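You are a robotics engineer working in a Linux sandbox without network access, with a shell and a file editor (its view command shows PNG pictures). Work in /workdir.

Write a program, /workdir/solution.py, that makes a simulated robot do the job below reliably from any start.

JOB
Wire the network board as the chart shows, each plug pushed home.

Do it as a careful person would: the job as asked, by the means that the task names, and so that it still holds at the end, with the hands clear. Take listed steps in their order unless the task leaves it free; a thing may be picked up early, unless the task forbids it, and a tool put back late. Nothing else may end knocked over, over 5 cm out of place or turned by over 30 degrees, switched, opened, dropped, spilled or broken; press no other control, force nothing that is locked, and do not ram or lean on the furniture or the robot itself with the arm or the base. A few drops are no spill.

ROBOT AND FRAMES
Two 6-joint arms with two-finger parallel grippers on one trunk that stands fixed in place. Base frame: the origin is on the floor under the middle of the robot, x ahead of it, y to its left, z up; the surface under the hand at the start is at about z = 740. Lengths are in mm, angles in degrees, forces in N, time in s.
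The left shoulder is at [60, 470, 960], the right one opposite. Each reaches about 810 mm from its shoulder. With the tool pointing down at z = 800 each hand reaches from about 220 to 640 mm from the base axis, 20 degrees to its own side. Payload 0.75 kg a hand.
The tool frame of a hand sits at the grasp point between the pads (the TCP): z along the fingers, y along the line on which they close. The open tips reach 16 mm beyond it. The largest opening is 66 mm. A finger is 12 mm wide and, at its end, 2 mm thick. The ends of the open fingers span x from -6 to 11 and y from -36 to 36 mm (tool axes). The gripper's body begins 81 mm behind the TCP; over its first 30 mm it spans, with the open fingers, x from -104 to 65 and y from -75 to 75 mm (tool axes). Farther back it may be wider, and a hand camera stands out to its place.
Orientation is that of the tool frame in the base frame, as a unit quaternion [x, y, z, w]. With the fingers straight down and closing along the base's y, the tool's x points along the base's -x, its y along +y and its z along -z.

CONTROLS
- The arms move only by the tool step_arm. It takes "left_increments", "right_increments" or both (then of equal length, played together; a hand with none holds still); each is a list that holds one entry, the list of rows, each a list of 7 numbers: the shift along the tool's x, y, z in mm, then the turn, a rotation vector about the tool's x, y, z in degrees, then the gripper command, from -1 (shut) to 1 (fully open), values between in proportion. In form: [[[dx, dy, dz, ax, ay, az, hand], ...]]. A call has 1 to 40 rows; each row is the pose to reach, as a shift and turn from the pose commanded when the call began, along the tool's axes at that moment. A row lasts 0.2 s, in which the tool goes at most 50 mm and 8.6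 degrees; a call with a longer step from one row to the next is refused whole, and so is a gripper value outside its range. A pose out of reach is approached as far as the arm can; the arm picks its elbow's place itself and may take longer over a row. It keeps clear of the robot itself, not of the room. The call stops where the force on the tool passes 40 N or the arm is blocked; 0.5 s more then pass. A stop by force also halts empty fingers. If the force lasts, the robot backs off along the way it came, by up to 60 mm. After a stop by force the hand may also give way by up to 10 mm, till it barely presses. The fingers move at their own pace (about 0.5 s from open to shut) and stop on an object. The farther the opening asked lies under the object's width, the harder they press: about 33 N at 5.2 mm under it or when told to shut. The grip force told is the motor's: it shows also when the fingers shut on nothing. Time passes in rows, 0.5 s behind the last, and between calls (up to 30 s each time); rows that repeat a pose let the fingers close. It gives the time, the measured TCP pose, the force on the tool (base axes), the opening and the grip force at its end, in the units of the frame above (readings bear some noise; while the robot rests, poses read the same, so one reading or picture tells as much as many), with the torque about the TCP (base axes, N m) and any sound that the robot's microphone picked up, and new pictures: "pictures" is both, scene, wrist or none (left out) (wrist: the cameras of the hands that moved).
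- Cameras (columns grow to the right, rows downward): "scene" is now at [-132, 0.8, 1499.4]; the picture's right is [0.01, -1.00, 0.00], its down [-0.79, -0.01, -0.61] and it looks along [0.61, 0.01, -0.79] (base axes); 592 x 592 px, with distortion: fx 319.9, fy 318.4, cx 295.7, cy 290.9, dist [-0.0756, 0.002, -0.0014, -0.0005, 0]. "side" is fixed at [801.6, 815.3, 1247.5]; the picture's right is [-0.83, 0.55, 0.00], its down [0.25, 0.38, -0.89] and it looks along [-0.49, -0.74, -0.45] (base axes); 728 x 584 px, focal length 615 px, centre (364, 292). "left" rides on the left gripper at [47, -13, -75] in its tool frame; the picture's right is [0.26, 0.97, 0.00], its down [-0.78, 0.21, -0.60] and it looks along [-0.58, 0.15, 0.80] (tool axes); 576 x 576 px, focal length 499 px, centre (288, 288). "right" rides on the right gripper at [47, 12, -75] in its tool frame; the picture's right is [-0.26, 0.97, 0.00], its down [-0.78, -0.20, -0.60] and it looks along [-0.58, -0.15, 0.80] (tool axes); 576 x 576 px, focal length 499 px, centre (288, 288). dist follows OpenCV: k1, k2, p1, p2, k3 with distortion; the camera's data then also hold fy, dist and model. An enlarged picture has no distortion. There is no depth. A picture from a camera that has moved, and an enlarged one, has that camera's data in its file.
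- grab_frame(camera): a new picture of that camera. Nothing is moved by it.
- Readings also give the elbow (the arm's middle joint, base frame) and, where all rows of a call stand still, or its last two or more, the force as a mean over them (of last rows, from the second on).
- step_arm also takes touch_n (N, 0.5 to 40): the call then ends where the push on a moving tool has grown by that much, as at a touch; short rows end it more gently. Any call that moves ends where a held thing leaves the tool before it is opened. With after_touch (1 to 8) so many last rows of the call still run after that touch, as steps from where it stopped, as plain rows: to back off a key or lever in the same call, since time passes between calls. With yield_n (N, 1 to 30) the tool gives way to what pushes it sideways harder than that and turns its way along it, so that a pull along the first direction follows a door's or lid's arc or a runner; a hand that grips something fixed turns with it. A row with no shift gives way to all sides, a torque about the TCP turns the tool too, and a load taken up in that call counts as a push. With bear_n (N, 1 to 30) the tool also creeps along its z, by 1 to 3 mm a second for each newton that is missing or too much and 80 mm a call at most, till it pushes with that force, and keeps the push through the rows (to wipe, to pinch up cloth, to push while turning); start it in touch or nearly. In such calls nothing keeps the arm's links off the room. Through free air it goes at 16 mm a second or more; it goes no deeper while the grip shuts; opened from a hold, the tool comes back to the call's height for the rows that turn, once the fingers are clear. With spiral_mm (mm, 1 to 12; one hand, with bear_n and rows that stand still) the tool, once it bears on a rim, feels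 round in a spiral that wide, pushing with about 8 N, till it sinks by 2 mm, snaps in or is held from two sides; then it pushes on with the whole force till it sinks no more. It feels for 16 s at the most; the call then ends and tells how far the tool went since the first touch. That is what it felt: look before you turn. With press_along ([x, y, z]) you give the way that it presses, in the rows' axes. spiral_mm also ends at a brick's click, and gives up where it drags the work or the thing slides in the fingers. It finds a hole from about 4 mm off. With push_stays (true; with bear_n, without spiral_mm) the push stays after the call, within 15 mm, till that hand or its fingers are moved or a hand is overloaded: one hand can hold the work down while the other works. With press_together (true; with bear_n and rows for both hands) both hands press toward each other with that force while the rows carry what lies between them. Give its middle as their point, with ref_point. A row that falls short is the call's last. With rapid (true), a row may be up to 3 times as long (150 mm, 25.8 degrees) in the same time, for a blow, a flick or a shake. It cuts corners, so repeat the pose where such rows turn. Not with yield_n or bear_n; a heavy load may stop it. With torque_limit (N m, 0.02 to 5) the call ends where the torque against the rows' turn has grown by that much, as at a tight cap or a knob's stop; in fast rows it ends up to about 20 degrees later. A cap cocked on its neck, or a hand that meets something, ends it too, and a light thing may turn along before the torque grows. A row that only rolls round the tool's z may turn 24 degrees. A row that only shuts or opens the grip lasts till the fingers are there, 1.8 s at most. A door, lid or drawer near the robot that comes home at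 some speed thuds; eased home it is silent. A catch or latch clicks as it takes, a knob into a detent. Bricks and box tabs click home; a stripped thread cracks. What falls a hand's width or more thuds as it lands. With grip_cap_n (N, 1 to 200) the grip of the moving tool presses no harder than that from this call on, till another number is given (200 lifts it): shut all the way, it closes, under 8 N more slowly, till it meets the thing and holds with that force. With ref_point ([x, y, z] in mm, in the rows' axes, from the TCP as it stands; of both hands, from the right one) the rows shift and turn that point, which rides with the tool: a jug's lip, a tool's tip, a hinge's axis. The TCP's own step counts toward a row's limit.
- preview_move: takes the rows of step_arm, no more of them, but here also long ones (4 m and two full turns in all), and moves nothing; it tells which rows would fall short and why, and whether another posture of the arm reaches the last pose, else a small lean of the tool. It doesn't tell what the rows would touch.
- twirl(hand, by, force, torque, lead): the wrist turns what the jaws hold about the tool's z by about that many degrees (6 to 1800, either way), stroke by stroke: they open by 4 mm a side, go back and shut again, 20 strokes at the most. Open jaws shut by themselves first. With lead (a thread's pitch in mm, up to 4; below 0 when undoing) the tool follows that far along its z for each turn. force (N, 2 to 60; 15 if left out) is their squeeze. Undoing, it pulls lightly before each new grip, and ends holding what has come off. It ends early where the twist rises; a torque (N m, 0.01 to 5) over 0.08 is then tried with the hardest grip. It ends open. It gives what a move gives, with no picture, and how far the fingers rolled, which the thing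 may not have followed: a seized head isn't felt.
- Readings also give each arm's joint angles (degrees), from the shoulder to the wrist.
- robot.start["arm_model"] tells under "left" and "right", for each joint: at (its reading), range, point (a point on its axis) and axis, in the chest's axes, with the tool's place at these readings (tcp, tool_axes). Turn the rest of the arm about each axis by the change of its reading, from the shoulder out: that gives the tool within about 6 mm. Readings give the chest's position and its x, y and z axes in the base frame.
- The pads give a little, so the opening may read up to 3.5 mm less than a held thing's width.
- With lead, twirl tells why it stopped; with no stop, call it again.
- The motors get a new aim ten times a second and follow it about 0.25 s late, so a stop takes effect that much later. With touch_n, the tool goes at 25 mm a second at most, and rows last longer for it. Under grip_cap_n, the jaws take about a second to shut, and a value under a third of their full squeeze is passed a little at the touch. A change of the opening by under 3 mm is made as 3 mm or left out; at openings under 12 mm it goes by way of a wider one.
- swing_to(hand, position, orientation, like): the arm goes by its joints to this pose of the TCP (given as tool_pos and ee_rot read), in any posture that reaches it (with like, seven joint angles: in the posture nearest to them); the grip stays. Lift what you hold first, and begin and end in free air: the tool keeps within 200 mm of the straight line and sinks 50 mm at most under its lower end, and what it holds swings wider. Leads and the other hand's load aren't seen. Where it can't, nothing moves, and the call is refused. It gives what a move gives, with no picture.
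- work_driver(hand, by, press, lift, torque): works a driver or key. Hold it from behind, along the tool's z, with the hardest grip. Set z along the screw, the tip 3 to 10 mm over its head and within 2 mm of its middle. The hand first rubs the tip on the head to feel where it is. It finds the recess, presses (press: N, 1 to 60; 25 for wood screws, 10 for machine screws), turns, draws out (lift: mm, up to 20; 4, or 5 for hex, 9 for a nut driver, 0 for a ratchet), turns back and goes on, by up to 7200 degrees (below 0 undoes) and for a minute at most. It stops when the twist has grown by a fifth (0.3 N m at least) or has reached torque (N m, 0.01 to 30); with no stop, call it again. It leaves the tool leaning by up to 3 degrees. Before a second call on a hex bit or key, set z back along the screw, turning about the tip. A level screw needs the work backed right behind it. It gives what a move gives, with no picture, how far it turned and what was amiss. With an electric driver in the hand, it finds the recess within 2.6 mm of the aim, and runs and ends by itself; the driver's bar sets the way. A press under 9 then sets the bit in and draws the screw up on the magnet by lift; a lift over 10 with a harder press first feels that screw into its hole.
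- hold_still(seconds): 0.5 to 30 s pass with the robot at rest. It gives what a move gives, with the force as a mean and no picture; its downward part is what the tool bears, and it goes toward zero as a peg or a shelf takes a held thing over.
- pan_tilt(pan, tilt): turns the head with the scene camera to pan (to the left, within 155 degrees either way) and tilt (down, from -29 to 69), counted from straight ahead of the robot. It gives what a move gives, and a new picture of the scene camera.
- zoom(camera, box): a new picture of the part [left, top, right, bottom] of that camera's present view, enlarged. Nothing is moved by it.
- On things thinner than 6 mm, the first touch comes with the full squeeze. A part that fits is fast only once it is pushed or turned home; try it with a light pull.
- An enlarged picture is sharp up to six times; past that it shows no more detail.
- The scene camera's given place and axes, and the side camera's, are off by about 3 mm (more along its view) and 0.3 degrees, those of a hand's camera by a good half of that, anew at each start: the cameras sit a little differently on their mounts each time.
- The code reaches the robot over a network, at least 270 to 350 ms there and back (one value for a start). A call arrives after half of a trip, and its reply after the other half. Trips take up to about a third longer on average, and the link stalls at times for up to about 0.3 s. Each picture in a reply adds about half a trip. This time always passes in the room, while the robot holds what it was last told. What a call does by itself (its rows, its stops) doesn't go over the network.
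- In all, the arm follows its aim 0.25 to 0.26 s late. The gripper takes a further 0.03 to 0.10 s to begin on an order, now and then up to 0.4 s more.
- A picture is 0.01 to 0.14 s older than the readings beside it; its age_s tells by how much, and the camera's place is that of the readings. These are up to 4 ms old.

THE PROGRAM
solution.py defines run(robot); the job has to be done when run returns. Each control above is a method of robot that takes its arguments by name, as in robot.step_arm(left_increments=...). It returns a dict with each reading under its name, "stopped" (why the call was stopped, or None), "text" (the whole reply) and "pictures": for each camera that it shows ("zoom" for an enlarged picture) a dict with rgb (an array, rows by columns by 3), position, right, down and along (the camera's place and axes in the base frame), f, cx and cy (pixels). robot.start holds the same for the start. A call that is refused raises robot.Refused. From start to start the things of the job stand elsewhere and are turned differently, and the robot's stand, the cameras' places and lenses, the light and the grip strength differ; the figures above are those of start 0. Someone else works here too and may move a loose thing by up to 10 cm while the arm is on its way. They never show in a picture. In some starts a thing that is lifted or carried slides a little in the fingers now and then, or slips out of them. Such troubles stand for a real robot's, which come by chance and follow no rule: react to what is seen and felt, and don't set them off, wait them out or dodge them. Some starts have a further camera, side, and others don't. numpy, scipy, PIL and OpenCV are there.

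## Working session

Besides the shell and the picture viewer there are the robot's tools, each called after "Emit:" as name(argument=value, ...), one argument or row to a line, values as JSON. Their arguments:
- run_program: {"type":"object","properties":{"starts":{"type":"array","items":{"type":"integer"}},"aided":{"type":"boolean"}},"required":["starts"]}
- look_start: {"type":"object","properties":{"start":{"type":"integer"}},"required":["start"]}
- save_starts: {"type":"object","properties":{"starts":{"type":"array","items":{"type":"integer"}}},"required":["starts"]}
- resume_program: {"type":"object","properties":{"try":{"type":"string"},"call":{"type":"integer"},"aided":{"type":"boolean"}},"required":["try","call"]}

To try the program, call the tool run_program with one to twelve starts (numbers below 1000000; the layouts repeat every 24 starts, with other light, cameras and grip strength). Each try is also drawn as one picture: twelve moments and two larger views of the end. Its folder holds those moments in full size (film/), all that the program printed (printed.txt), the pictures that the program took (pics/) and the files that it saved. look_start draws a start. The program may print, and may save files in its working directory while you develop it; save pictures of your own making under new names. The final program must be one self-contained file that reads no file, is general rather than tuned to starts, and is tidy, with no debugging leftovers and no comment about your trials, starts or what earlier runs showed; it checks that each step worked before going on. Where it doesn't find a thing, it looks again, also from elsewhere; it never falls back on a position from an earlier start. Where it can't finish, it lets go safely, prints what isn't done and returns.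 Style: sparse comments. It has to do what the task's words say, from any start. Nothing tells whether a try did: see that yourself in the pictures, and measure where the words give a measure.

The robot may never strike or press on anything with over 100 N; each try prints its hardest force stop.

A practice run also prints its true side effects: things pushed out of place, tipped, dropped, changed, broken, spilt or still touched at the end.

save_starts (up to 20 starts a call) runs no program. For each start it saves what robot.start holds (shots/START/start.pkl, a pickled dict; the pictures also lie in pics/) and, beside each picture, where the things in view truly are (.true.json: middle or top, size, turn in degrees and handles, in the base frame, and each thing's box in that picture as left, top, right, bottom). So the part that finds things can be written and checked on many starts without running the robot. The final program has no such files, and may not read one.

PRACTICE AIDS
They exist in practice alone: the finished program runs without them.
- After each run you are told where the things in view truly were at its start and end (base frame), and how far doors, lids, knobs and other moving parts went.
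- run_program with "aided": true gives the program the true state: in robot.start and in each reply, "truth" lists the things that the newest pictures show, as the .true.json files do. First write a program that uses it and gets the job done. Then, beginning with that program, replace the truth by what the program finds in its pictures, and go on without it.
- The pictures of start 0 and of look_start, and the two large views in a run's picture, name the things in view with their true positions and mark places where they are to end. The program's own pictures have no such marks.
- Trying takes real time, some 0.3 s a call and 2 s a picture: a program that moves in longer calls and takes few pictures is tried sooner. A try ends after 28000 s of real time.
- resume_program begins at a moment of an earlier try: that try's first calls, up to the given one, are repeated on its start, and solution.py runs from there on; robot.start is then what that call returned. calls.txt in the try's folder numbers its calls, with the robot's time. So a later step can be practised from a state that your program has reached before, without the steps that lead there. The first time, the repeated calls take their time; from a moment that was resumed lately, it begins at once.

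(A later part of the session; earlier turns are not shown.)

Emit:
run_program(
  starts=[168,169,170,171,174,177,180,182,183,185,186,188],
)

```text
start 168: the program ran to its end; ended at 1541 s after 539 calls; force stops 0; side effects: none; picture: runs/028_start168/film.png
truly, at the start (base frame, mm): network board middle [573.0, 51.0, 815.0], turned -91.0 degrees; blue network lead middle [466.0, 281.0, 751.0]; network plug middle [435.0, 409.0, 747.0], turned 36.0 degrees; network plug middle [475.0, 414.0, 747.0], turned 30.0 degrees; yellow network lead middle [318.0, 265.0, 753.0]; network plug middle [348.0, 394.0, 747.0], turned 10.0 degrees; network plug middle [386.0, 380.0, 747.0], turned 1.0 degrees; green network lead middle [291.0, 258.0, 746.0]; network plug middle [242.0, 380.0, 748.0], turned 46.0 degrees; network plug middle [281.0, 391.0, 747.0], turned 49.0 degrees; black power lead middle [337.0, -278.0, 743.0]; power plug middle [323.0, -148.0, 745.0], turned 0.0 degrees; power plug middle [363.0, -148.0, 745.0], turned 0.0 degrees; black power lead middle [227.0, -236.0, 742.0]; power plug middle [229.0, -105.0, 745.0], turned -7.0 degrees; power plug middle [269.0, -110.0, 745.0], turned -7.0 degrees
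truly, at the end (base frame, mm): network board middle [573.0, 51.0, 815.0], turned -90.0 degrees; blue network lead middle [381.0, -29.0, 746.0]; network plug middle [373.0, 101.0, 750.0], turned 1.0 degrees; network plug middle [410.0, 102.0, 748.0], turned -2.0 degrees; yellow network lead middle [449.0, -9.0, 768.0]; network plug middle [492.0, -120.0, 774.0], turned 90.0 degrees; network plug middle [495.0, 146.0, 774.0], turned 92.0 degrees; green network lead middle [442.0, -64.0, 771.0]; network plug middle [491.0, -237.0, 774.0], turned -91.0 degrees; network plug middle [494.0, 104.0, 774.0], turned 92.0 degrees; black power lead middle [337.0, -278.0, 743.0]; power plug middle [323.0, -148.0, 745.0], turned 0.0 degrees; power plug middle [364.0, -148.0, 746.0], turned 0.0 degrees; black power lead middle [227.0, -236.0, 742.0]; power plug middle [229.0, -105.0, 745.0], turned -7.0 degrees; power plug middle [269.0, -110.0, 745.0], turned -7.0 degrees
trying again: the plug has slipped too far in the fingers
not done: the black lead from battery 5 V to drive 5 V
not done: the blue lead from modem LAN to router WAN
not done: the black lead from router 12 V to battery 12 V
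not done: the black lead from modem 9 V to battery 9 V
5 of 12 plugs are home

start 169: the program ran to its end; ended at 1149 s after 417 calls; force stops 0; side effects: none; picture: runs/028_start169/film.png
truly, at the start (base frame, mm): network board middle [591.0, 61.0, 815.0], turned -91.0 degrees; blue network lead middle [404.0, 162.0, 745.0]; network plug middle [411.0, 292.0, 748.0], turned -99.0 degrees; network plug middle [435.0, 291.0, 747.0], turned 13.0 degrees; yellow network lead middle [372.0, 247.0, 749.0]; network plug middle [344.0, 377.0, 747.0], turned 34.0 degrees; network plug middle [383.0, 381.0, 747.0], turned -17.0 degrees; green network lead middle [330.0, 207.0, 754.0]; network plug middle [244.0, 309.0, 748.0], turned 117.0 degrees; network plug middle [278.0, 329.0, 747.0], turned 47.0 degrees; black power lead middle [337.0, -278.0, 743.0]; power plug middle [323.0, -148.0, 745.0], turned 0.0 degrees; power plug middle [363.0, -148.0, 745.0], turned 0.0 degrees; black power lead middle [258.0, -232.0, 743.0]; power plug middle [234.0, -104.0, 745.0], turned 4.0 degrees; power plug middle [274.0, -101.0, 745.0], turned 5.0 degrees
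truly, at the end (base frame, mm): network board middle [592.0, 61.0, 815.0], turned -91.0 degrees; blue network lead middle [435.0, 28.0, 745.0]; network plug middle [357.0, 135.0, 747.0], turned 18.0 degrees; network plug middle [436.0, 173.0, 747.0], turned 37.0 degrees; yellow network lead middle [449.0, 11.0, 761.0]; network plug middle [514.0, 157.0, 774.0], turned 91.0 degrees; network plug middle [509.0, -109.0, 774.0], turned 89.0 degrees; green network lead middle [452.0, -53.0, 766.0]; network plug middle [514.0, 116.0, 774.0], turned 90.0 degrees; network plug middle [506.0, -226.0, 774.0], turned 88.0 degrees; black power lead middle [337.0, -278.0, 743.0]; power plug middle [323.0, -148.0, 745.0], turned 0.0 degrees; power plug middle [363.0, -148.0, 745.0], turned 0.0 degrees; black power lead middle [258.0, -232.0, 743.0]; power plug middle [234.0, -104.0, 745.0], turned 4.0 degrees; power plug middle [274.0, -101.0, 745.0], turned 5.0 degrees
not done: the black lead from battery 5 V to drive 5 V
not done: the blue lead from modem LAN to router WAN
not done: the black lead from router 12 V to battery 12 V
not done: the black lead from modem 9 V to battery 9 V
5 of 12 plugs are home

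start 170: the program ran to its end; ended at 1144 s after 439 calls; force stops 0; side effects: none; picture: runs/028_start170/film.png
truly, at the start (base frame, mm): network board middle [578.0, 65.0, 815.0], turned -91.0 degrees; blue network lead middle [437.0, 257.0, 751.0]; network plug middle [413.0, 387.0, 747.0], turned 33.0 degrees; network plug middle [452.0, 389.0, 747.0], turned 28.0 degrees; yellow network lead middle [361.0, 227.0, 746.0]; network plug middle [334.0, 357.0, 747.0], turned 33.0 degrees; network plug middle [374.0, 360.0, 747.0], turned 22.0 degrees; green network lead middle [326.0, 174.0, 751.0]; network plug middle [253.0, 286.0, 748.0], turned 107.0 degrees; network plug middle [290.0, 301.0, 747.0], turned 37.0 degrees; black power lead middle [334.0, -280.0, 743.0]; power plug middle [323.0, -150.0, 745.0], turned -1.0 degrees; power plug middle [363.0, -151.0, 745.0], turned -1.0 degrees; black power lead middle [230.0, -295.0, 742.0]; power plug middle [233.0, -164.0, 745.0], turned -8.0 degrees; power plug middle [273.0, -170.0, 745.0], turned -8.0 degrees
truly, at the end (base frame, mm): network board middle [578.0, 65.0, 815.0], turned -91.0 degrees; blue network lead middle [440.0, 257.0, 751.0]; network plug middle [413.0, 387.0, 747.0], turned 34.0 degrees; network plug middle [452.0, 389.0, 747.0], turned 30.0 degrees; yellow network lead middle [396.0, 32.0, 762.0]; network plug middle [496.0, -106.0, 774.0], turned 89.0 degrees; network plug middle [500.0, 161.0, 774.0], turned 91.0 degrees; green network lead middle [438.0, -58.0, 773.0]; network plug middle [500.0, 119.0, 774.0], turned 90.0 degrees; network plug middle [493.0, -223.0, 774.0], turned 89.0 degrees; black power lead middle [335.0, -280.0, 743.0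]; power plug middle [323.0, -150.0, 745.0], turned -1.0 degrees; power plug middle [363.0, -151.0, 746.0], turned -1.0 degrees; black power lead middle [230.0, -295.0, 742.0]; power plug middle [233.0, -164.0, 745.0], turned -8.0 degrees; power plug middle [273.0, -170.0, 745.0], turned -8.0 degrees
not done: the black lead from battery 5 V to drive 5 V
not done: the blue lead from modem LAN to router WAN
not done: the black lead from router 12 V to battery 12 V
not done: the black lead from modem 9 V to battery 9 V
5 of 12 plugs are home

start 171: the program ran to its end; ended at 1408 s after 524 calls; force stops 0; side effects: none; picture: runs/028_start171/film.png
truly, at the start (base frame, mm): network board middle [576.0, 62.0, 815.0], turned -87.0 degrees; blue network lead middle [429.0, 270.0, 751.0]; network plug middle [417.0, 402.0, 747.0], turned 28.0 degrees; network plug middle [457.0, 401.0, 747.0], turned 23.0 degrees; yellow network lead middle [311.0, 151.0, 746.0]; network plug middle [326.0, 283.0, 747.0], turned -42.0 degrees; network plug middle [364.0, 274.0, 747.0], turned 4.0 degrees; green network lead middle [261.0, 199.0, 749.0]; network plug middle [243.0, 330.0, 748.0], turned 31.0 degrees; network plug middle [283.0, 331.0, 747.0], turned 24.0 degrees; black power lead middle [345.0, -278.0, 744.0]; power plug middle [324.0, -148.0, 745.0], turned 1.0 degrees; power plug middle [364.0, -148.0, 745.0], turned 1.0 degrees; black power lead middle [318.0, -334.0, 743.0]; power plug middle [249.0, -223.0, 745.0], turned 25.0 degrees; power plug middle [286.0, -206.0, 745.0], turned 25.0 degrees
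truly, at the end (base frame, mm): network board middle [576.0, 62.0, 815.0], turned -87.0 degrees; blue network lead middle [429.0, 270.0, 751.0]; network plug middle [417.0, 402.0, 747.0], turned 28.0 degrees; network plug middle [457.0, 401.0, 747.0], turned 23.0 degrees; yellow network lead middle [386.0, 17.0, 760.0]; network plug middle [505.0, -113.0, 774.0], turned 93.0 degrees; network plug middle [492.0, 153.0, 774.0], turned 94.0 degrees; green network lead middle [440.0, -69.0, 771.0]; network plug middle [494.0, 111.0, 774.0], turned 95.0 degrees; network plug middle [511.0, -230.0, 774.0], turned 93.0 degrees; black power lead middle [345.0, -278.0, 744.0]; power plug middle [324.0, -148.0, 745.0], turned 1.0 degrees; power plug middle [364.0, -148.0, 745.0], turned 1.0 degrees; black power lead middle [318.0, -333.0, 743.0]; power plug middle [250.0, -223.0, 746.0], turned 25.0 degrees; power plug middle [286.0, -206.0, 745.0], turned 25.0 degrees
not done: the black lead from battery 5 V to drive 5 V
not done: the blue lead from modem LAN to router WAN
not done: the black lead from router 12 V to battery 12 V
not done: the black lead from modem 9 V to battery 9 V
5 of 12 plugs are home

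start 174: the program ran to its end; ended at 1145 s after 441 calls; force stops 0; side effects: none; picture: runs/028_start174/film.png
truly, at the start (base frame, mm): network board middle [560.0, -21.0, 815.0], turned -89.0 degrees; blue network lead middle [455.0, 275.0, 744.0]; network plug middle [418.0, 402.0, 747.0], turned 43.0 degrees; network plug middle [457.0, 409.0, 747.0], turned 46.0 degrees; yellow network lead middle [311.0, 142.0, 752.0]; network plug middle [328.0, 272.0, 748.0], turned -11.0 degrees; network plug middle [367.0, 264.0, 747.0], turned 9.0 degrees; green network lead middle [328.0, 266.0, 745.0]; network plug middle [265.0, 384.0, 747.0], turned 11.0 degrees; network plug middle [303.0, 398.0, 747.0], turned 45.0 degrees; black power lead middle [337.0, -278.0, 743.0]; power plug middle [323.0, -148.0, 745.0], turned 0.0 degrees; power plug middle [363.0, -148.0, 745.0], turned 0.0 degrees; black power lead middle [242.0, -284.0, 743.0]; power plug middle [250.0, -154.0, 745.0], turned -10.0 degrees; power plug middle [289.0, -161.0, 745.0], turned -10.0 degrees
truly, at the end (base frame, mm): network board middle [560.0, -22.0, 815.0], turned -89.0 degrees; blue network lead middle [455.0, 275.0, 744.0]; network plug middle [418.0, 402.0, 747.0], turned 41.0 degrees; network plug middle [457.0, 409.0, 747.0], turned 41.0 degrees; yellow network lead middle [403.0, -88.0, 772.0]; network plug middle [484.0, -196.0, 774.0], turned -88.0 degrees; network plug middle [478.0, 71.0, 774.0], turned 94.0 degrees; green network lead middle [416.0, -140.0, 771.0]; network plug middle [480.0, 29.0, 774.0], turned 93.0 degrees; network plug middle [487.0, -312.0, 774.0], turned 91.0 degrees; black power lead middle [314.0, -274.0, 743.0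]; power plug middle [324.0, -147.0, 746.0], turned -5.0 degrees; power plug middle [363.0, -148.0, 746.0], turned -13.0 degrees; black power lead middle [242.0, -284.0, 743.0]; power plug middle [250.0, -154.0, 745.0], turned -10.0 degrees; power plug middle [290.0, -161.0, 746.0], turned -10.0 degrees
not done: the black lead from battery 5 V to drive 5 V
not done: the blue lead from modem LAN to router WAN
not done: the black lead from router 12 V to battery 12 V
not done: the black lead from modem 9 V to battery 9 V
5 of 12 plugs are home

start 177: the program ran to its end; ended at 1078 s after 417 calls; force stops 0; side effects: none; picture: runs/028_start177/film.png
truly, at the start (base frame, mm): network board middle [578.0, 52.0, 815.0], turned -86.0 degrees; blue network lead middle [412.0, 253.0, 751.0]; network plug middle [403.0, 385.0, 747.0], turned 26.0 degrees; network plug middle [443.0, 382.0, 747.0], turned 22.0 degrees; yellow network lead middle [355.0, 245.0, 745.0]; network plug middle [331.0, 375.0, 747.0], turned -26.0 degrees; network plug middle [371.0, 377.0, 747.0], turned 23.0 degrees; green network lead middle [294.0, 272.0, 749.0]; network plug middle [245.0, 395.0, 748.0], turned 44.0 degrees; network plug middle [283.0, 405.0, 747.0], turned 36.0 degrees; black power lead middle [338.0, -278.0, 744.0]; power plug middle [324.0, -148.0, 745.0], turned 0.0 degrees; power plug middle [364.0, -148.0, 745.0], turned 0.0 degrees; black power lead middle [268.0, -256.0, 743.0]; power plug middle [237.0, -129.0, 745.0], turned 8.0 degrees; power plug middle [277.0, -124.0, 745.0], turned 8.0 degrees
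truly, at the end (base frame, mm): network board middle [578.0, 52.0, 815.0], turned -86.0 degrees; blue network lead middle [425.0, 252.0, 750.0]; network plug middle [404.0, 384.0, 747.0], turned 22.0 degrees; network plug middle [443.0, 383.0, 747.0], turned 24.0 degrees; yellow network lead middle [434.0, -26.0, 765.0]; network plug middle [512.0, -126.0, 774.0], turned 95.0 degrees; network plug middle [491.0, 140.0, 774.0], turned 97.0 degrees; green network lead middle [447.0, -76.0, 767.0]; network plug middle [494.0, 98.0, 774.0], turned -83.0 degrees; network plug middle [522.0, -242.0, 774.0], turned 94.0 degrees; black power lead middle [338.0, -278.0, 744.0]; power plug middle [324.0, -148.0, 745.0], turned 0.0 degrees; power plug middle [364.0, -148.0, 745.0], turned 0.0 degrees; black power lead middle [268.0, -256.0, 743.0]; power plug middle [237.0, -129.0, 745.0], turned 8.0 degrees; power plug middle [277.0, -124.0, 745.0], turned 8.0 degrees
not done: the black lead from battery 5 V to drive 5 V
not done: the blue lead from modem LAN to router WAN
not done: the black lead from router 12 V to battery 12 V
not done: the black lead from modem 9 V to battery 9 V
5 of 12 plugs are home

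start 180: the program ran to its end; ended at 1623 s after 600 calls; force stops 0; side effects: none; picture: runs/028_start180/film.png
truly, at the start (base frame, mm): network board middle [522.0, -46.0, 815.0], turned -95.0 degrees; blue network lead middle [414.0, 223.0, 751.0]; network plug middle [395.0, 353.0, 747.0], turned 31.0 degrees; network plug middle [435.0, 355.0, 747.0], turned 27.0 degrees; yellow network lead middle [322.0, 222.0, 746.0]; network plug middle [286.0, 349.0, 747.0], turned 39.0 degrees; network plug middle [326.0, 355.0, 747.0], turned 25.0 degrees; green network lead middle [287.0, 166.0, 751.0]; network plug middle [206.0, 272.0, 748.0], turned 109.0 degrees; network plug middle [242.0, 290.0, 747.0], turned 40.0 degrees; black power lead middle [283.0, -328.0, 744.0]; power plug middle [267.0, -198.0, 745.0], turned 6.0 degrees; power plug middle [314.0, -198.0, 745.0], turned 1.0 degrees; black power lead middle [283.0, -242.0, 743.0]; power plug middle [197.0, -142.0, 745.0], turned 33.0 degrees; power plug middle [231.0, -120.0, 745.0], turned 34.0 degrees
truly, at the end (base frame, mm): network board middle [522.0, -46.0, 815.0], turned -95.0 degrees; blue network lead middle [414.0, 223.0, 751.0]; network plug middle [395.0, 353.0, 747.0], turned 31.0 degrees; network plug middle [435.0, 355.0, 747.0], turned 27.0 degrees; yellow network lead middle [329.0, -64.0, 759.0]; network plug middle [428.0, -211.0, 774.0], turned 85.0 degrees; network plug middle [451.0, 55.0, 774.0], turned 86.0 degrees; green network lead middle [374.0, -151.0, 768.0]; network plug middle [447.0, 13.0, 774.0], turned 87.0 degrees; network plug middle [418.0, -327.0, 774.0], turned 84.0 degrees; black power lead middle [324.0, -369.0, 747.0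]; power plug middle [423.0, -255.0, 773.0], turned -82.0 degrees; power plug middle [456.0, -494.0, 746.0], turned -115.0 degrees; black power lead middle [268.0, -247.0, 743.0]; power plug middle [196.0, -142.0, 746.0], turned 23.0 degrees; power plug middle [229.0, -118.0, 746.0], turned 26.0 degrees
trying again: the fingers do not hold the plug's body
trying again: a pose was out of reach
not done: the black lead from battery 5 V to drive 5 V
not done: the blue lead from modem LAN to router WAN
not done: the black lead from router 12 V to battery 12 V
not done: the black lead from modem 9 V to battery 9 V
5 of 12 plugs are home

start 182: the program ran to its end; ended at 1019 s after 388 calls; force stops 0; side effects: none; picture: runs/028_start182/film.png
truly, at the start (base frame, mm): network board middle [599.0, 21.0, 815.0], turned -90.0 degrees; blue network lead middle [450.0, 276.0, 751.0]; network plug middle [408.0, 401.0, 747.0], turned 41.0 degrees; network plug middle [447.0, 409.0, 747.0], turned 35.0 degrees; yellow network lead middle [348.0, 240.0, 750.0]; network plug middle [333.0, 372.0, 747.0], turned 26.0 degrees; network plug middle [373.0, 371.0, 747.0], turned 21.0 degrees; green network lead middle [322.0, 141.0, 752.0]; network plug middle [261.0, 258.0, 747.0], turned 52.0 degrees; network plug middle [298.0, 273.0, 747.0], turned 44.0 degrees; black power lead middle [393.0, -158.0, 743.0]; power plug middle [429.0, -31.0, 745.0], turned -24.0 degrees; power plug middle [466.0, -48.0, 745.0], turned -24.0 degrees; black power lead middle [319.0, -258.0, 745.0]; power plug middle [274.0, -136.0, 745.0], turned 14.0 degrees; power plug middle [313.0, -126.0, 745.0], turned 14.0 degrees
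truly, at the end (base frame, mm): network board middle [599.0, 21.0, 815.0], turned -90.0 degrees; blue network lead middle [450.0, 276.0, 751.0]; network plug middle [408.0, 401.0, 747.0], turned 41.0 degrees; network plug middle [447.0, 409.0, 747.0], turned 35.0 degrees; yellow network lead middle [446.0, -34.0, 763.0]; network plug middle [518.0, -151.0, 774.0], turned -88.0 degrees; network plug middle [520.0, 116.0, 774.0], turned 92.0 degrees; green network lead middle [485.0, -123.0, 784.0]; network plug middle [520.0, 74.0, 774.0], turned -88.0 degrees; network plug middle [518.0, -267.0, 774.0], turned -90.0 degrees; black power lead middle [383.0, -307.0, 750.0]; power plug middle [517.0, -194.0, 774.0], turned 77.0 degrees; power plug middle [431.0, -505.0, 746.0], turned 13.0 degrees; black power lead middle [306.0, -260.0, 744.0]; power plug middle [274.0, -136.0, 746.0], turned 14.0 degrees; power plug middle [313.0, -126.0, 746.0], turned 9.0 degrees
not done: the black lead from battery 5 V to drive 5 V
not done: the blue lead from modem LAN to router WAN
not done: the black lead from router 12 V to battery 12 V
not done: the black lead from modem 9 V to battery 9 V
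5 of 12 plugs are home

start 183: the program ran to its end; ended at 1162 s after 448 calls; force stops 0; side effects: none; picture: runs/028_start183/film.png
truly, at the start (base frame, mm): network board middle [584.0, -40.0, 815.0], turned -92.0 degrees; blue network lead middle [388.0, 254.0, 745.0]; network plug middle [412.0, 384.0, 747.0], turned -44.0 degrees; network plug middle [450.0, 372.0, 747.0], turned 2.0 degrees; yellow network lead middle [342.0, 271.0, 746.0]; network plug middle [327.0, 403.0, 747.0], turned -25.0 degrees; network plug middle [367.0, 402.0, 747.0], turned 4.0 degrees; green network lead middle [297.0, 246.0, 750.0]; network plug middle [245.0, 368.0, 747.0], turned 44.0 degrees; network plug middle [283.0, 379.0, 747.0], turned 36.0 degrees; black power lead middle [335.0, -276.0, 743.0]; power plug middle [324.0, -146.0, 745.0], turned -2.0 degrees; power plug middle [364.0, -147.0, 745.0], turned -1.0 degrees; black power lead middle [243.0, -360.0, 743.0]; power plug middle [264.0, -231.0, 745.0], turned -15.0 degrees; power plug middle [302.0, -242.0, 745.0], turned -15.0 degrees
truly, at the end (base frame, mm): network board middle [584.0, -40.0, 815.0], turned -92.0 degrees; blue network lead middle [373.0, 93.0, 747.0]; network plug middle [357.0, 228.0, 747.0], turned 7.0 degrees; network plug middle [405.0, 219.0, 747.0], turned 48.0 degrees; yellow network lead middle [400.0, -82.0, 760.0]; network plug middle [497.0, -208.0, 774.0], turned 87.0 degrees; network plug middle [508.0, 58.0, 774.0], turned 89.0 degrees; green network lead middle [425.0, -154.0, 771.0]; network plug middle [506.0, 15.0, 774.0], turned 90.0 degrees; network plug middle [493.0, -325.0, 774.0], turned -93.0 degrees; black power lead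 middle [334.0, -276.0, 743.0]; power plug middle [324.0, -146.0, 746.0], turned -1.0 degrees; power plug middle [363.0, -147.0, 746.0], turned 6.0 degrees; black power lead middle [243.0, -360.0, 743.0]; power plug middle [264.0, -231.0, 745.0], turned -15.0 degrees; power plug middle [302.0, -242.0, 745.0], turned -15.0 degrees
trying again: the plug does not lie as it was seen
not done: the black lead from battery 5 V to drive 5 V
not done: the blue lead from modem LAN to router WAN
not done: the black lead from router 12 V to battery 12 V
not done: the black lead from modem 9 V to battery 9 V
5 of 12 plugs are home

start 185: the program ran to its end; ended at 1048 s after 406 calls; force stops 0; side effects: none; picture: runs/028_start185/film.png
truly, at the start (base frame, mm): network board middle [584.0, -7.0, 815.0], turned -94.0 degrees; blue network lead middle [432.0, 281.0, 751.0]; network plug middle [447.0, 412.0, 747.0], turned 16.0 degrees; network plug middle [486.0, 403.0, 747.0], turned 11.0 degrees; yellow network lead middle [335.0, 272.0, 747.0]; network plug middle [340.0, 404.0, 748.0], turned 20.0 degrees; network plug middle [379.0, 397.0, 747.0], turned 8.0 degrees; green network lead middle [290.0, 270.0, 755.0]; network plug middle [258.0, 398.0, 747.0], turned 37.0 degrees; network plug middle [298.0, 403.0, 747.0], turned 15.0 degrees; black power lead middle [346.0, -278.0, 744.0]; power plug middle [324.0, -148.0, 745.0], turned 0.0 degrees; power plug middle [364.0, -148.0, 745.0], turned 1.0 degrees; black power lead middle [266.0, -237.0, 743.0]; power plug middle [253.0, -108.0, 745.0], turned 0.0 degrees; power plug middle [293.0, -107.0, 745.0], turned 0.0 degrees
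truly, at the end (base frame, mm): network board middle [584.0, -7.0, 815.0], turned -94.0 degrees; blue network lead middle [432.0, 281.0, 751.0]; network plug middle [447.0, 412.0, 747.0], turned 16.0 degrees; network plug middle [486.0, 403.0, 747.0], turned 10.0 degrees; yellow network lead middle [389.0, -29.0, 764.0]; network plug middle [494.0, -173.0, 774.0], turned 86.0 degrees; network plug middle [511.0, 93.0, 774.0], turned 88.0 degrees; green network lead middle [435.0, -117.0, 765.0]; network plug middle [508.0, 51.0, 774.0], turned 89.0 degrees; network plug middle [487.0, -290.0, 774.0], turned 85.0 degrees; black power lead middle [366.0, -262.0, 749.0]; power plug middle [490.0, -217.0, 774.0], turned -75.0 degrees; power plug middle [365.0, -148.0, 746.0], turned 2.0 degrees; black power lead middle [263.0, -237.0, 743.0]; power plug middle [253.0, -108.0, 745.0], turned 0.0 degrees; power plug middle [293.0, -107.0, 746.0], turned 0.0 degrees
not done: the black lead from battery 5 V to drive 5 V
not done: the blue lead from modem LAN to router WAN
not done: the black lead from router 12 V to battery 12 V
not done: the black lead from modem 9 V to battery 9 V
5 of 12 plugs are home

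start 186: the program ran to its end; ended at 1084 s after 412 calls; force stops 0; side effects: none; picture: runs/028_start186/film.png
truly, at the start (base frame, mm): network board middle [587.0, 27.0, 815.0], turned -90.0 degrees; blue network lead middle [400.0, 294.0, 745.0]; network plug middle [435.0, 422.0, 747.0], turned -41.0 degrees; network plug middle [472.0, 405.0, 747.0], turned 1.0 degrees; yellow network lead middle [336.0, 247.0, 747.0]; network plug middle [330.0, 379.0, 748.0], turned 25.0 degrees; network plug middle [370.0, 376.0, 747.0], turned 13.0 degrees; green network lead middle [292.0, 242.0, 754.0]; network plug middle [250.0, 368.0, 747.0], turned 42.0 degrees; network plug middle [289.0, 375.0, 747.0], turned 22.0 degrees; black power lead middle [340.0, -278.0, 743.0]; power plug middle [324.0, -148.0, 745.0], turned 1.0 degrees; power plug middle [364.0, -148.0, 745.0], turned 1.0 degrees; black power lead middle [285.0, -252.0, 743.0]; power plug middle [249.0, -127.0, 745.0], turned 11.0 degrees; power plug middle [289.0, -120.0, 745.0], turned 12.0 degrees
truly, at the end (base frame, mm): network board middle [587.0, 27.0, 815.0], turned -90.0 degrees; blue network lead middle [396.0, 184.0, 749.0]; network plug middle [401.0, 318.0, 747.0], turned 30.0 degrees; network plug middle [444.0, 306.0, 747.0], turned 77.0 degrees; yellow network lead middle [398.0, -4.0, 758.0]; network plug middle [509.0, -145.0, 774.0], turned 90.0 degrees; network plug middle [508.0, 121.0, 774.0], turned 92.0 degrees; green network lead middle [450.0, -105.0, 770.0]; network plug middle [508.0, 79.0, 774.0], turned 92.0 degrees; network plug middle [508.0, -262.0, 774.0], turned 91.0 degrees; black power lead middle [333.0, -277.0, 744.0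]; power plug middle [325.0, -147.0, 746.0], turned -2.0 degrees; power plug middle [364.0, -148.0, 746.0], turned 0.0 degrees; black power lead middle [283.0, -251.0, 743.0]; power plug middle [250.0, -127.0, 746.0], turned 11.0 degrees; power plug middle [288.0, -117.0, 746.0], turned 15.0 degrees
not done: the black lead from battery 5 V to drive 5 V
not done: the blue lead from modem LAN to router WAN
not done: the black lead from router 12 V to battery 12 V
not done: the black lead from modem 9 V to battery 9 V
5 of 12 plugs are home

start 188: the program ran to its end; ended at 1087 s after 422 calls; force stops 0; side effects: none; picture: runs/028_start188/film.png
truly, at the start (base frame, mm): network board middle [575.0, 44.0, 815.0], turned -87.0 degrees; blue network lead middle [411.0, 264.0, 751.0]; network plug middle [407.0, 396.0, 747.0], turned 24.0 degrees; network plug middle [446.0, 392.0, 747.0], turned 19.0 degrees; yellow network lead middle [343.0, 263.0, 751.0]; network plug middle [332.0, 396.0, 747.0], turned 28.0 degrees; network plug middle [372.0, 393.0, 747.0], turned 14.0 degrees; green network lead middle [318.0, 188.0, 752.0]; network plug middle [246.0, 298.0, 747.0], turned 56.0 degrees; network plug middle [282.0, 317.0, 747.0], turned 41.0 degrees; black power lead middle [332.0, -258.0, 743.0]; power plug middle [324.0, -127.0, 745.0], turned -2.0 degrees; power plug middle [363.0, -129.0, 745.0], turned -2.0 degrees; black power lead middle [236.0, -177.0, 743.0]; power plug middle [251.0, -47.0, 745.0], turned -13.0 degrees; power plug middle [290.0, -56.0, 745.0], turned -12.0 degrees
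truly, at the end (base frame, mm): network board middle [575.0, 44.0, 815.0], turned -87.0 degrees; blue network lead middle [418.0, 263.0, 751.0]; network plug middle [407.0, 396.0, 748.0], turned 88.0 degrees; network plug middle [446.0, 392.0, 747.0], turned 18.0 degrees; yellow network lead middle [398.0, -16.0, 763.0]; network plug middle [505.0, -133.0, 774.0], turned 95.0 degrees; network plug middle [491.0, 133.0, 774.0], turned 95.0 degrees; green network lead middle [447.0, -84.0, 773.0]; network plug middle [493.0, 92.0, 774.0], turned -85.0 degrees; network plug middle [512.0, -249.0, 774.0], turned 93.0 degrees; black power lead middle [332.0, -258.0, 743.0]; power plug middle [324.0, -127.0, 745.0], turned -2.0 degrees; power plug middle [363.0, -129.0, 745.0], turned -2.0 degrees; black power lead middle [236.0, -177.0, 743.0]; power plug middle [251.0, -47.0, 745.0], turned -13.0 degrees; power plug middle [290.0, -56.0, 746.0], turned -12.0 degrees
not done: the black lead from battery 5 V to drive 5 V
not done: the blue lead from modem LAN to router WAN
not done: the black lead from router 12 V to battery 12 V
not done: the black lead from modem 9 V to battery 9 V
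5 of 12 plugs are home
```

```bash
cd /workdir && sed -i '/if {4, 5, 9, 11} <= self.snapped/d' src/g_job.py && python tmp/st.py $(cd runs; ls -d 028_*) | cut -c1-900; cat tmp/svm.py; cat dev/rec.py
```

```text
## 028_start168 | 17:10tow | 50:10plugR s12 | 88:5plugL !plug has slipped too far i | 157:5plugL s12 | 233:4plugL s12 | 281:9tow | 311:4look | 324:4look | 337:5look | 350:5look | 362:5look | 375:4look | 388:9plugR s12 | 435:11tow | 469:11plugR s12
## 028_start169 | 17:10tow | 51:10plugR s12 | 89:5plugL s12 | 164:4look | 177:4look | 190:4plugL s12 | 265:9tow | 297:9plugR s12 | 362:11plugR s14
## 028_start170 | 17:10tow | 49:10plugR s14 | 90:5plugL s12 | 166:4plugL s12 | 238:9tow | 269:11tow | 295:9plugR s12 | 365:11plugR s14
## 028_start171 | 17:10tow | 47:10plugR s8 | 88:4plugL s14 | 158:5plugL s12 | 231:11tow | 262:9tow | 286:9tow | 310:9pull | 336:9tow | 361:9plugR s12 | 428:11drag | 453:11plugR s12
## 028_start174 | 17:10tow | 56:10plugR s8 | 93:5plugL s12 | 168:4plugL s12 | 239:11tow | 269:9tow | 294:9plugR s12 | 370:11plugR s12
## 028_start177 | 17:10tow | 53:10plugR s12 | 94:4plugL s12 | 168:5plugL s12 | 244:11tow | 275:11plugR s14 | 347:9plugR s12
## 028_start180 | 17:10tow | 51:8tow !fingers do not hold plug's | 64:10tow | 94:8look | 107:8look | 119:10pull !a pose was out of reach | 167:10tow | 197:10plugR s12 | 240:5look | 253:5plugL s12 | 328:4plugL s12 | 399:9tow | 431:11tow | 455:11plugR s12 | 529:9plugR s12
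## 028_start182 | 17:10tow | 54:10plugR s8 | 95:4plugL s12 | 170:9tow | 201:4look | 214:9plugR s8 | 264:5plugL s12 | 312:11tow | 340:11plugR s12
## 028_start183 | 17:10tow !plug does not lie as it wa | 26:8tow | 58:10plugR s8 | 97:4plugL s12 | 170:5plugL s12 | 245:11tow | 278:11plugR s12 | 353:9pull | 379:9plugR s14
## 028_start185 | 17:10tow | 50:10plugR s8 | 90:5plugL s12 | 167:4plugL s12 | 248:9tow | 282:11tow | 312:11plugR s14 | 361:9plugR s12
## 028_start186 | 17:10tow | 48:10plugR s8 | 84:5plugL s12 | 158:4plugL s14 | 233:9tow | 266:9plugR s12 | 336:11pull | 362:11plugR s12
## 028_start188 | 17:10tow | 51:10plugR s8 | 90:4plugL s12 | 166:9tow | 198:9plugR s12 | 269:5plugL s14 | 320:11tow | 345:11plugR s12
"""svm.py scale RUN from to [RUN from to ...] : one row per run"""
import sys,glob,cv2,numpy as np
k=float(sys.argv[1]); A=sys.argv[2:]; ims=[]
for r,a,b in zip(A[::3],A[1::3],A[2::3]):
    for f in sorted(glob.glob('runs/%s/sv*.jpg'%r)):
        if int(a)<=int(f[-8:-4])<=int(b):
            im=cv2.resize(cv2.imread(f)[40:410,60:980],None,fx=k,fy=k,interpolation=cv2.INTER_AREA); cv2.putText(im,r[9:]+':'+f[-7:-4],(4,16),0,.55,(0,0,255),2); ims.append(im)
n=min(len(ims),int(1700/ims[0].shape[1])); ims+=[ims[0]*0]*(-len(ims)%n); cv2.imwrite('tmp/m.png',np.vstack([np.hstack(ims[i:i+n]) for i in range(0,len(ims),n)]))


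import pickle, time, traceback
np.set_printoptions(suppress=True, linewidth=200, precision=2, legacy='1.25')
class Rec:
    def __init__(s, robot):
        s.r = robot; s.log = []; s.start = robot.start; s.Refused = robot.Refused; s.n = 0; s.truth = robot.start.get('truth'); s.notes = []
        s.keep('start', {}, robot.start)
    def keep(s, name, kw, r):
        d = {k: v for k, v in r.items() if k != 'pictures'}
        d['pictures'] = {c: {k: v for k, v in p.items() if k != 'rgb'} for c, p in (r.get('pictures') or {}).items()}
        s.log.append((s.n, name, kw, d))
        if r.get('truth'): s.truth = r['truth']
        if 'time_s' in r: s.t = r['time_s']
    def __getattr__(s, name):
        f = getattr(s.r, name)
        def g(**kw):
            s.n += 1
            r = f(**kw)
            s.keep(name, kw, r)
            for l in r['text'].split('\n'):
                if 'time_s' in r and not l.startswith(('time_s', 'left_', 'right_', 'chest', 'head pan', 'left joints allow', 'right joints allow', 'stops so far')): log('  >>', l)
            return r
        return g
def log(*a):
    print(f'[{REC.n} {REC.t:.0f}s]', *[round(float(x), 2) if isinstance(x, (float, np.floating)) else x for x in a], file=LOGF, flush=True)
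def ypr(P): return np.r_[P[:3, 3], Rotation.from_matrix(P[:3, :3]).as_euler('ZYX', degrees=True)].round(1)
def note(tag, **kw):
    REC.notes.append((REC.n, tag, kw))
_main = globals().get('main') or run
def run(robot):
    global REC, LOGF
    REC = Rec(robot); LOGF = open('log.txt', 'w'); t = time.time()
    try: _main(REC)
    except Exception: log(traceback.format_exc()); print(traceback.format_exc()[-600:])
    finally:
        pickle.dump(REC.log, open('log.pkl', 'wb')); pickle.dump(REC.notes, open('notes.pkl', 'wb')); log('real', time.time() - t, 'cpu', time.process_time())
def paint(C, leads, k=.6):
    im = np.ascontiguousarray((C.colours[:, :, ::-1] * 190 * (.6 + .4 * C.seen[..., None])).clip(0, 255).astype(np.uint8)); px = lambda p: np.int32(np.rint((np.asarray(p)[..., :2] - MAP_CORNER)[..., ::-1]))
    for l, c in zip(leads[::-1], [(0, 0, 255), (255, 255, 0), (255, 0, 255)] * 2):
        for q in px(l[0].cable)[::2]: cv2.circle(im, q.tolist(), 2, c, -1)
        for p in l: cv2.arrowedLine(im, px(carry(p.pose, (10, 0, 0))).tolist(), px(carry(p.pose, (35, 0, 0))).tolist(), c, 2, tipLength=.4)
    return cv2.resize(im[50:500, 110:1150][::-1, ::-1], None, fx=k, fy=k, interpolation=cv2.INTER_AREA)
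def debug_survey(job):
    cv2.imwrite('sv%04d.jpg' % REC.n, paint(job.chart, job.leads, 1))
    log('survey', sorted(job.seated), sorted(job.snapped ^ set(job.seated)), ' | '.join('%s c%.0f ' % (l[0].colour[:3], l[0].cost) + ' '.join('%d,%d,%d' % (*p.middle[:2], p.yaw) if p.socket is None else '#%d' % p.socket for p in l) for l in job.leads))
    r = job.rig; note('job', state=r.state.copy(), cover=r.cover.copy(), mounts=[a.mount for a in r.arms], cmd=[a.command for a in r.arms], grip=[a.grip for a in r.arms], snapped=set(job.snapped), entered=set(job.entered), place=job.place, wire=job.wire)
```

```bash
cd /workdir && cat > tmp/last.py <<'E'
"""last.py scale RUNPREFIX : last survey of each try"""
import sys,glob,cv2,numpy as np
k=float(sys.argv[1]); ims=[]
for d in sorted(glob.glob('runs/%s*'%sys.argv[2])):
    f=sorted(glob.glob(d+'/sv*.jpg'))[-1]
    im=cv2.resize(cv2.imread(f)[20:400,60:1040],None,fx=k,fy=k,interpolation=cv2.INTER_AREA); cv2.putText(im,d[14:]+':'+f[-7:-4],(4,16),0,.55,(0,0,255),2); ims.append(im)
n=min(len(ims),int(1800/ims[0].shape[1])); ims+=[ims[0]*0]*(-len(ims)%n); cv2.imwrite('tmp/m.png',np.vstack([np.hstack(ims[i:i+n]) for i in range(0,len(ims),n)]))
E
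python tmp/last.py 0.6 028
```

```text
(no output)
```

View /workdir/tmp/m.png

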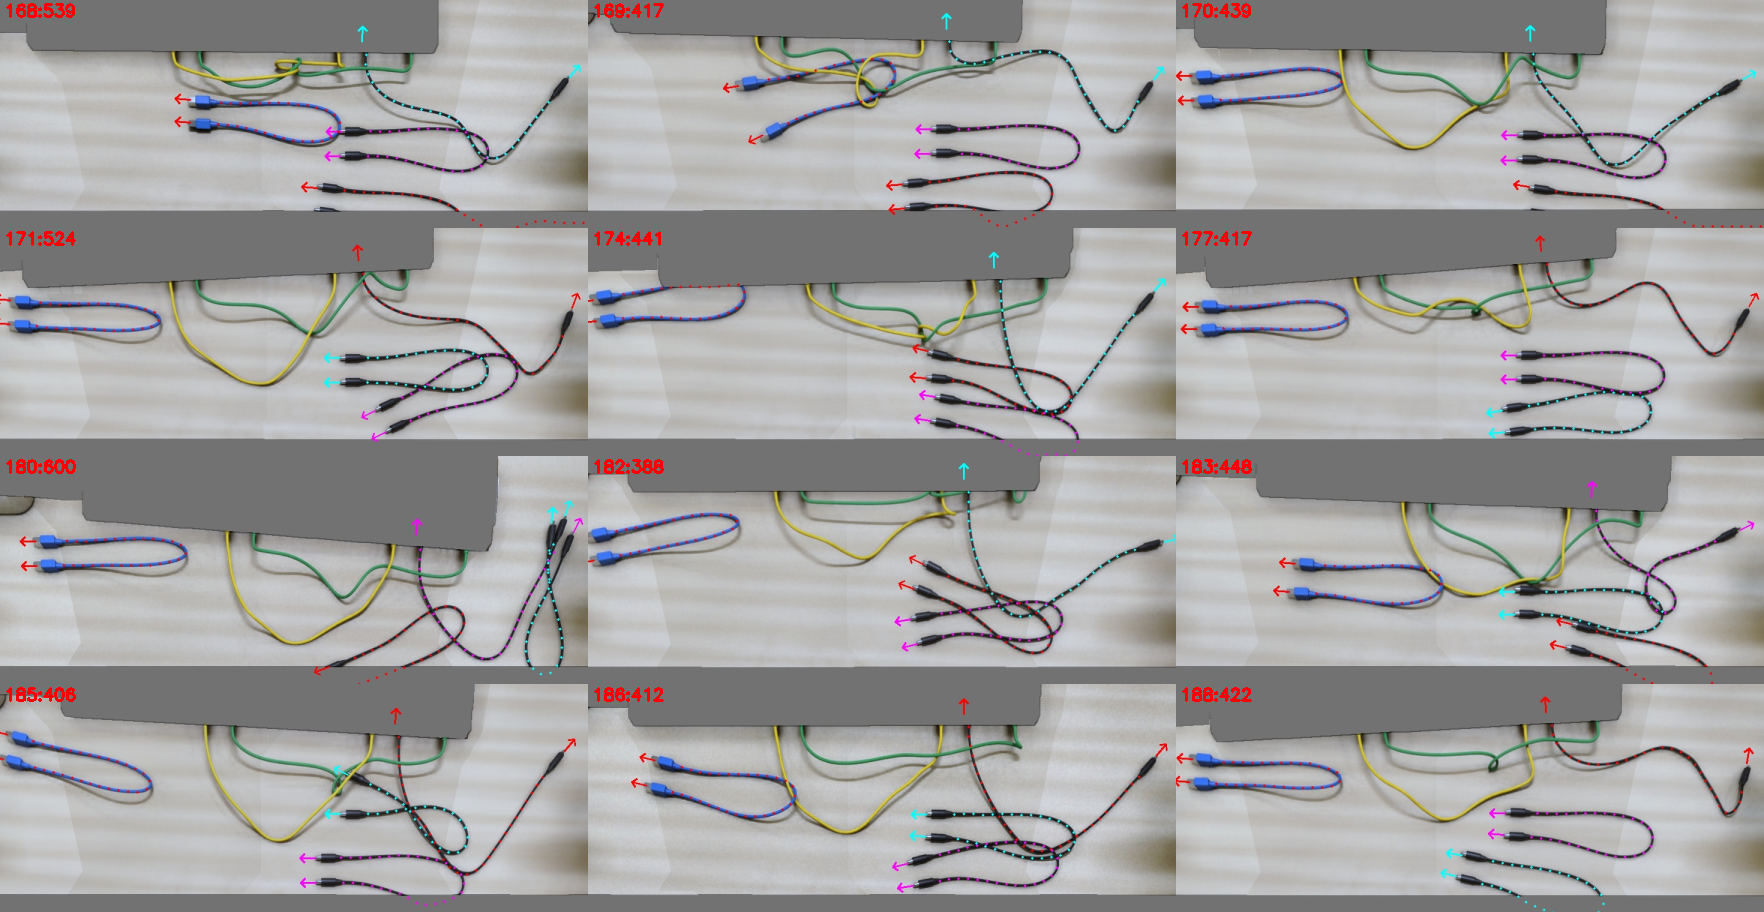

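```bash
cd /workdir && python tmp/svm.py 0.6 028_start180 0 260 028_start185 0 95; tmp/rg 028_start180 0 240 "survey|=====|SETBACK|rest at|shut|>>" 200; tmp/rg 028_start185 0 95 "survey|=====|SETBACK|rest at" 200
```

```text
[17] survey [] [] blu c3 396,356,90 437,357,90 | yel c-1 288,351,95 328,358,95 | gre c12 244,291,115 | bla c5 345,-182,100 386,-176,100 | bla c2 313,-197,90 264,-196,95 | bla c17 238,-129,119
[17] ===== 10 tow 1.25 0 [384 -164 100.] ['right', -15, 0, 0, 'right']
[17] rest at [460 -495 747 -25 0 0.]
[23] shut 9.4 [-2.1 2.9 -2 -0.4 0.1 -0.3] [385.5 -159.8 744.2 100.2 1.3 0 ]
[51] survey [] [] blu c-5 396,356,90 437,357,90 | yel c-9 288,351,95 328,358,95 | gre c12 244,291,115 | bla c-7 313,-197,90 264,-197,95 | bla c37 352,-222,80 238,-129,119 | bla c20 441,-491,-24
[51] ===== 8 tow -4.75 0 [232 -119 120.] ['right', 40, 0, 0, 'right']
[51] rest at [440 -510 747 -25 0 0.]
[56] shut 5.5 [-0.6 -1.2 -0.6 0.3 -0.2 -0.1] [230.7 -117.3 751.3 122.1 -0.2 0.3]
[56] SETBACK the fingers do not hold the plug's body
[64] survey [] [] blu c-5 396,356,90 437,357,90 | yel c-9 288,351,95 328,358,95 | gre c12 244,291,115 | bla c-7 313,-197,90 264,-197,95 | bla c27 352,-222,80 238,-130,119 | bla c19 441,-491,-24
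[64] ===== 10 tow -8 1 [354 -210 80.] ['right', 30, 0, 0, 'right']
[64] rest at [440 -510 747 -45 0 0.]
[68] shut 9.7 [-1.4 -0.9 -0.6 -0.5 -0.2 -0.1] [358.4 -204.8 745.6 81.2 -1 1.2]
[94] survey [] [] blu c-5 396,356,90 437,357,90 | yel c-9 288,351,95 328,358,95 | gre c12 244,291,115 | bla c-5 313,-197,90 264,-197,95 | bla c46 445,-484,-10 433,-505,-40 | bla c17 238,-130,119
[94] ===== 8 look 10 0 None None
[107] survey [] [] blu c-5 396,356,90 437,357,90 | yel c-9 288,351,95 328,358,95 | gre c9 204,261,119 240,280,119 | bla c11 227,-115,125 196,-136,119 | bla c12 445,-484,-10 432,-505,-40 | bla c18
[107] ===== 8 look 10 1 None None
[119] survey [] [] blu c-6 396,356,90 437,358,90 | yel c-9 288,352,95 328,358,95 | gre c5 204,262,119 240,281,119 | bla c4 228,-116,125 198,-139,119 | bla c15 445,-483,-10 433,-504,-40 | bla c21 
[119] ===== 10 pull 15.08 0 [313 -185 90.] ['right', 30, 0, 'right']
[119] rest at [460 -495 747 -25 0 0.]
[126] shut 5.3 [-2.7 -3.1 0.5 -0.3 -0.6 0.1] [316.3 -182.3 745.9 90.4 -0.2 -0.5]
[143] >> right hand out of reach, approached as far as the arm can: row 11 (row 11: the arm can't take that pose from this posture; short by 4 mm and 1 degrees)
[143] SETBACK a pose was out of reach
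[167] survey [] [] blu c-6 396,356,90 437,357,90 | yel c-10 288,351,95 328,358,95 | gre c12 244,291,115 | bla c8 444,-482,-5 430,-507,-19 | bla c-5 315,-194,95 264,-197,95 | bla c18 238,-129,119
[167] ===== 10 tow 8.12 2 [314 -182 95.] ['right', 30, 0, 0, 'right']
[167] rest at [460 -495 747 -45 0 0.]
[171] shut 9.4 [-0.8 -0.3 -0.7 -0.2 -0.5 -0.1] [318.5 -179.2 745.6 93.4 -0.6 -0.2]
[197] survey [] [] blu c-6 396,356,90 437,357,90 | yel c-9 288,351,95 328,358,95 | gre c12 244,291,115 | bla c13 444,-478,-5 459,-494,-19 | bla c45 431,-506,-19 263,-198,100 | bla c15 238,-129,11
[197] ===== 10 plug in right -0.5 0 [261 -186 100.] [10, 8, 'right', 30, 0]
[204] shut 9.7 [-0.4 -1 -0.8 0.4 -0.2 0.3] [267.5 -183.4 745.8 96.9 -0.7 0.5]
[213] >> stopped in row 4 (left hand): the force on the tool changed by as much as was asked
[225] >> heard: snap
[240] survey [10] [] blu c-6 396,356,90 437,357,90 | yel c-9 288,352,95 328,358,95 | gre c12 244,291,115 | bla c18 #10 434,-509,-24 | bla c17 446,-479,-5 459,-495,-19 | bla c15 234,-127,110
[240] ===== 5 look 33 0 None None
[17] survey [] [] blu c1 449,414,75 489,405,75 | yel c7 380,398,80 340,405,80 | gre c14 258,397,95 298,402,95 | bla c7 321,-151,90 457,-175,65 | bla c9 248,-109,90 290,-110,90 | bla c9 421,-157,65
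[17] ===== 10 tow 0.26 0 [462 -164 65.] ['right', 30, 0, 0, 'right']
[17] rest at [460 -495 747 -45 0 0.]
[50] survey [] [] blu c-7 449,414,75 489,405,75 | yel c-1 380,398,80 340,405,80 | gre c6 258,397,95 298,402,95 | bla c-0 248,-109,90 289,-109,90 | bla c8 420,-157,65 363,-151,90 | bla c15 452,-48
[50] ===== 10 plug in right -8 0 [322 -138 90.] [10, 8, 'right', 30, 0]
[90] survey [10] [] blu c-6 449,413,75 489,404,75 | yel c0 380,397,80 340,405,80 | gre c5 258,397,95 298,402,95 | bla c-1 249,-110,90 289,-110,90 | bla c1 361,-152,95 421,-157,65 | bla c35 #10 45
[90] ===== 5 plug in left 30.49 0 [257 409 95.] [5, 11, 'left', 30, 0]
```

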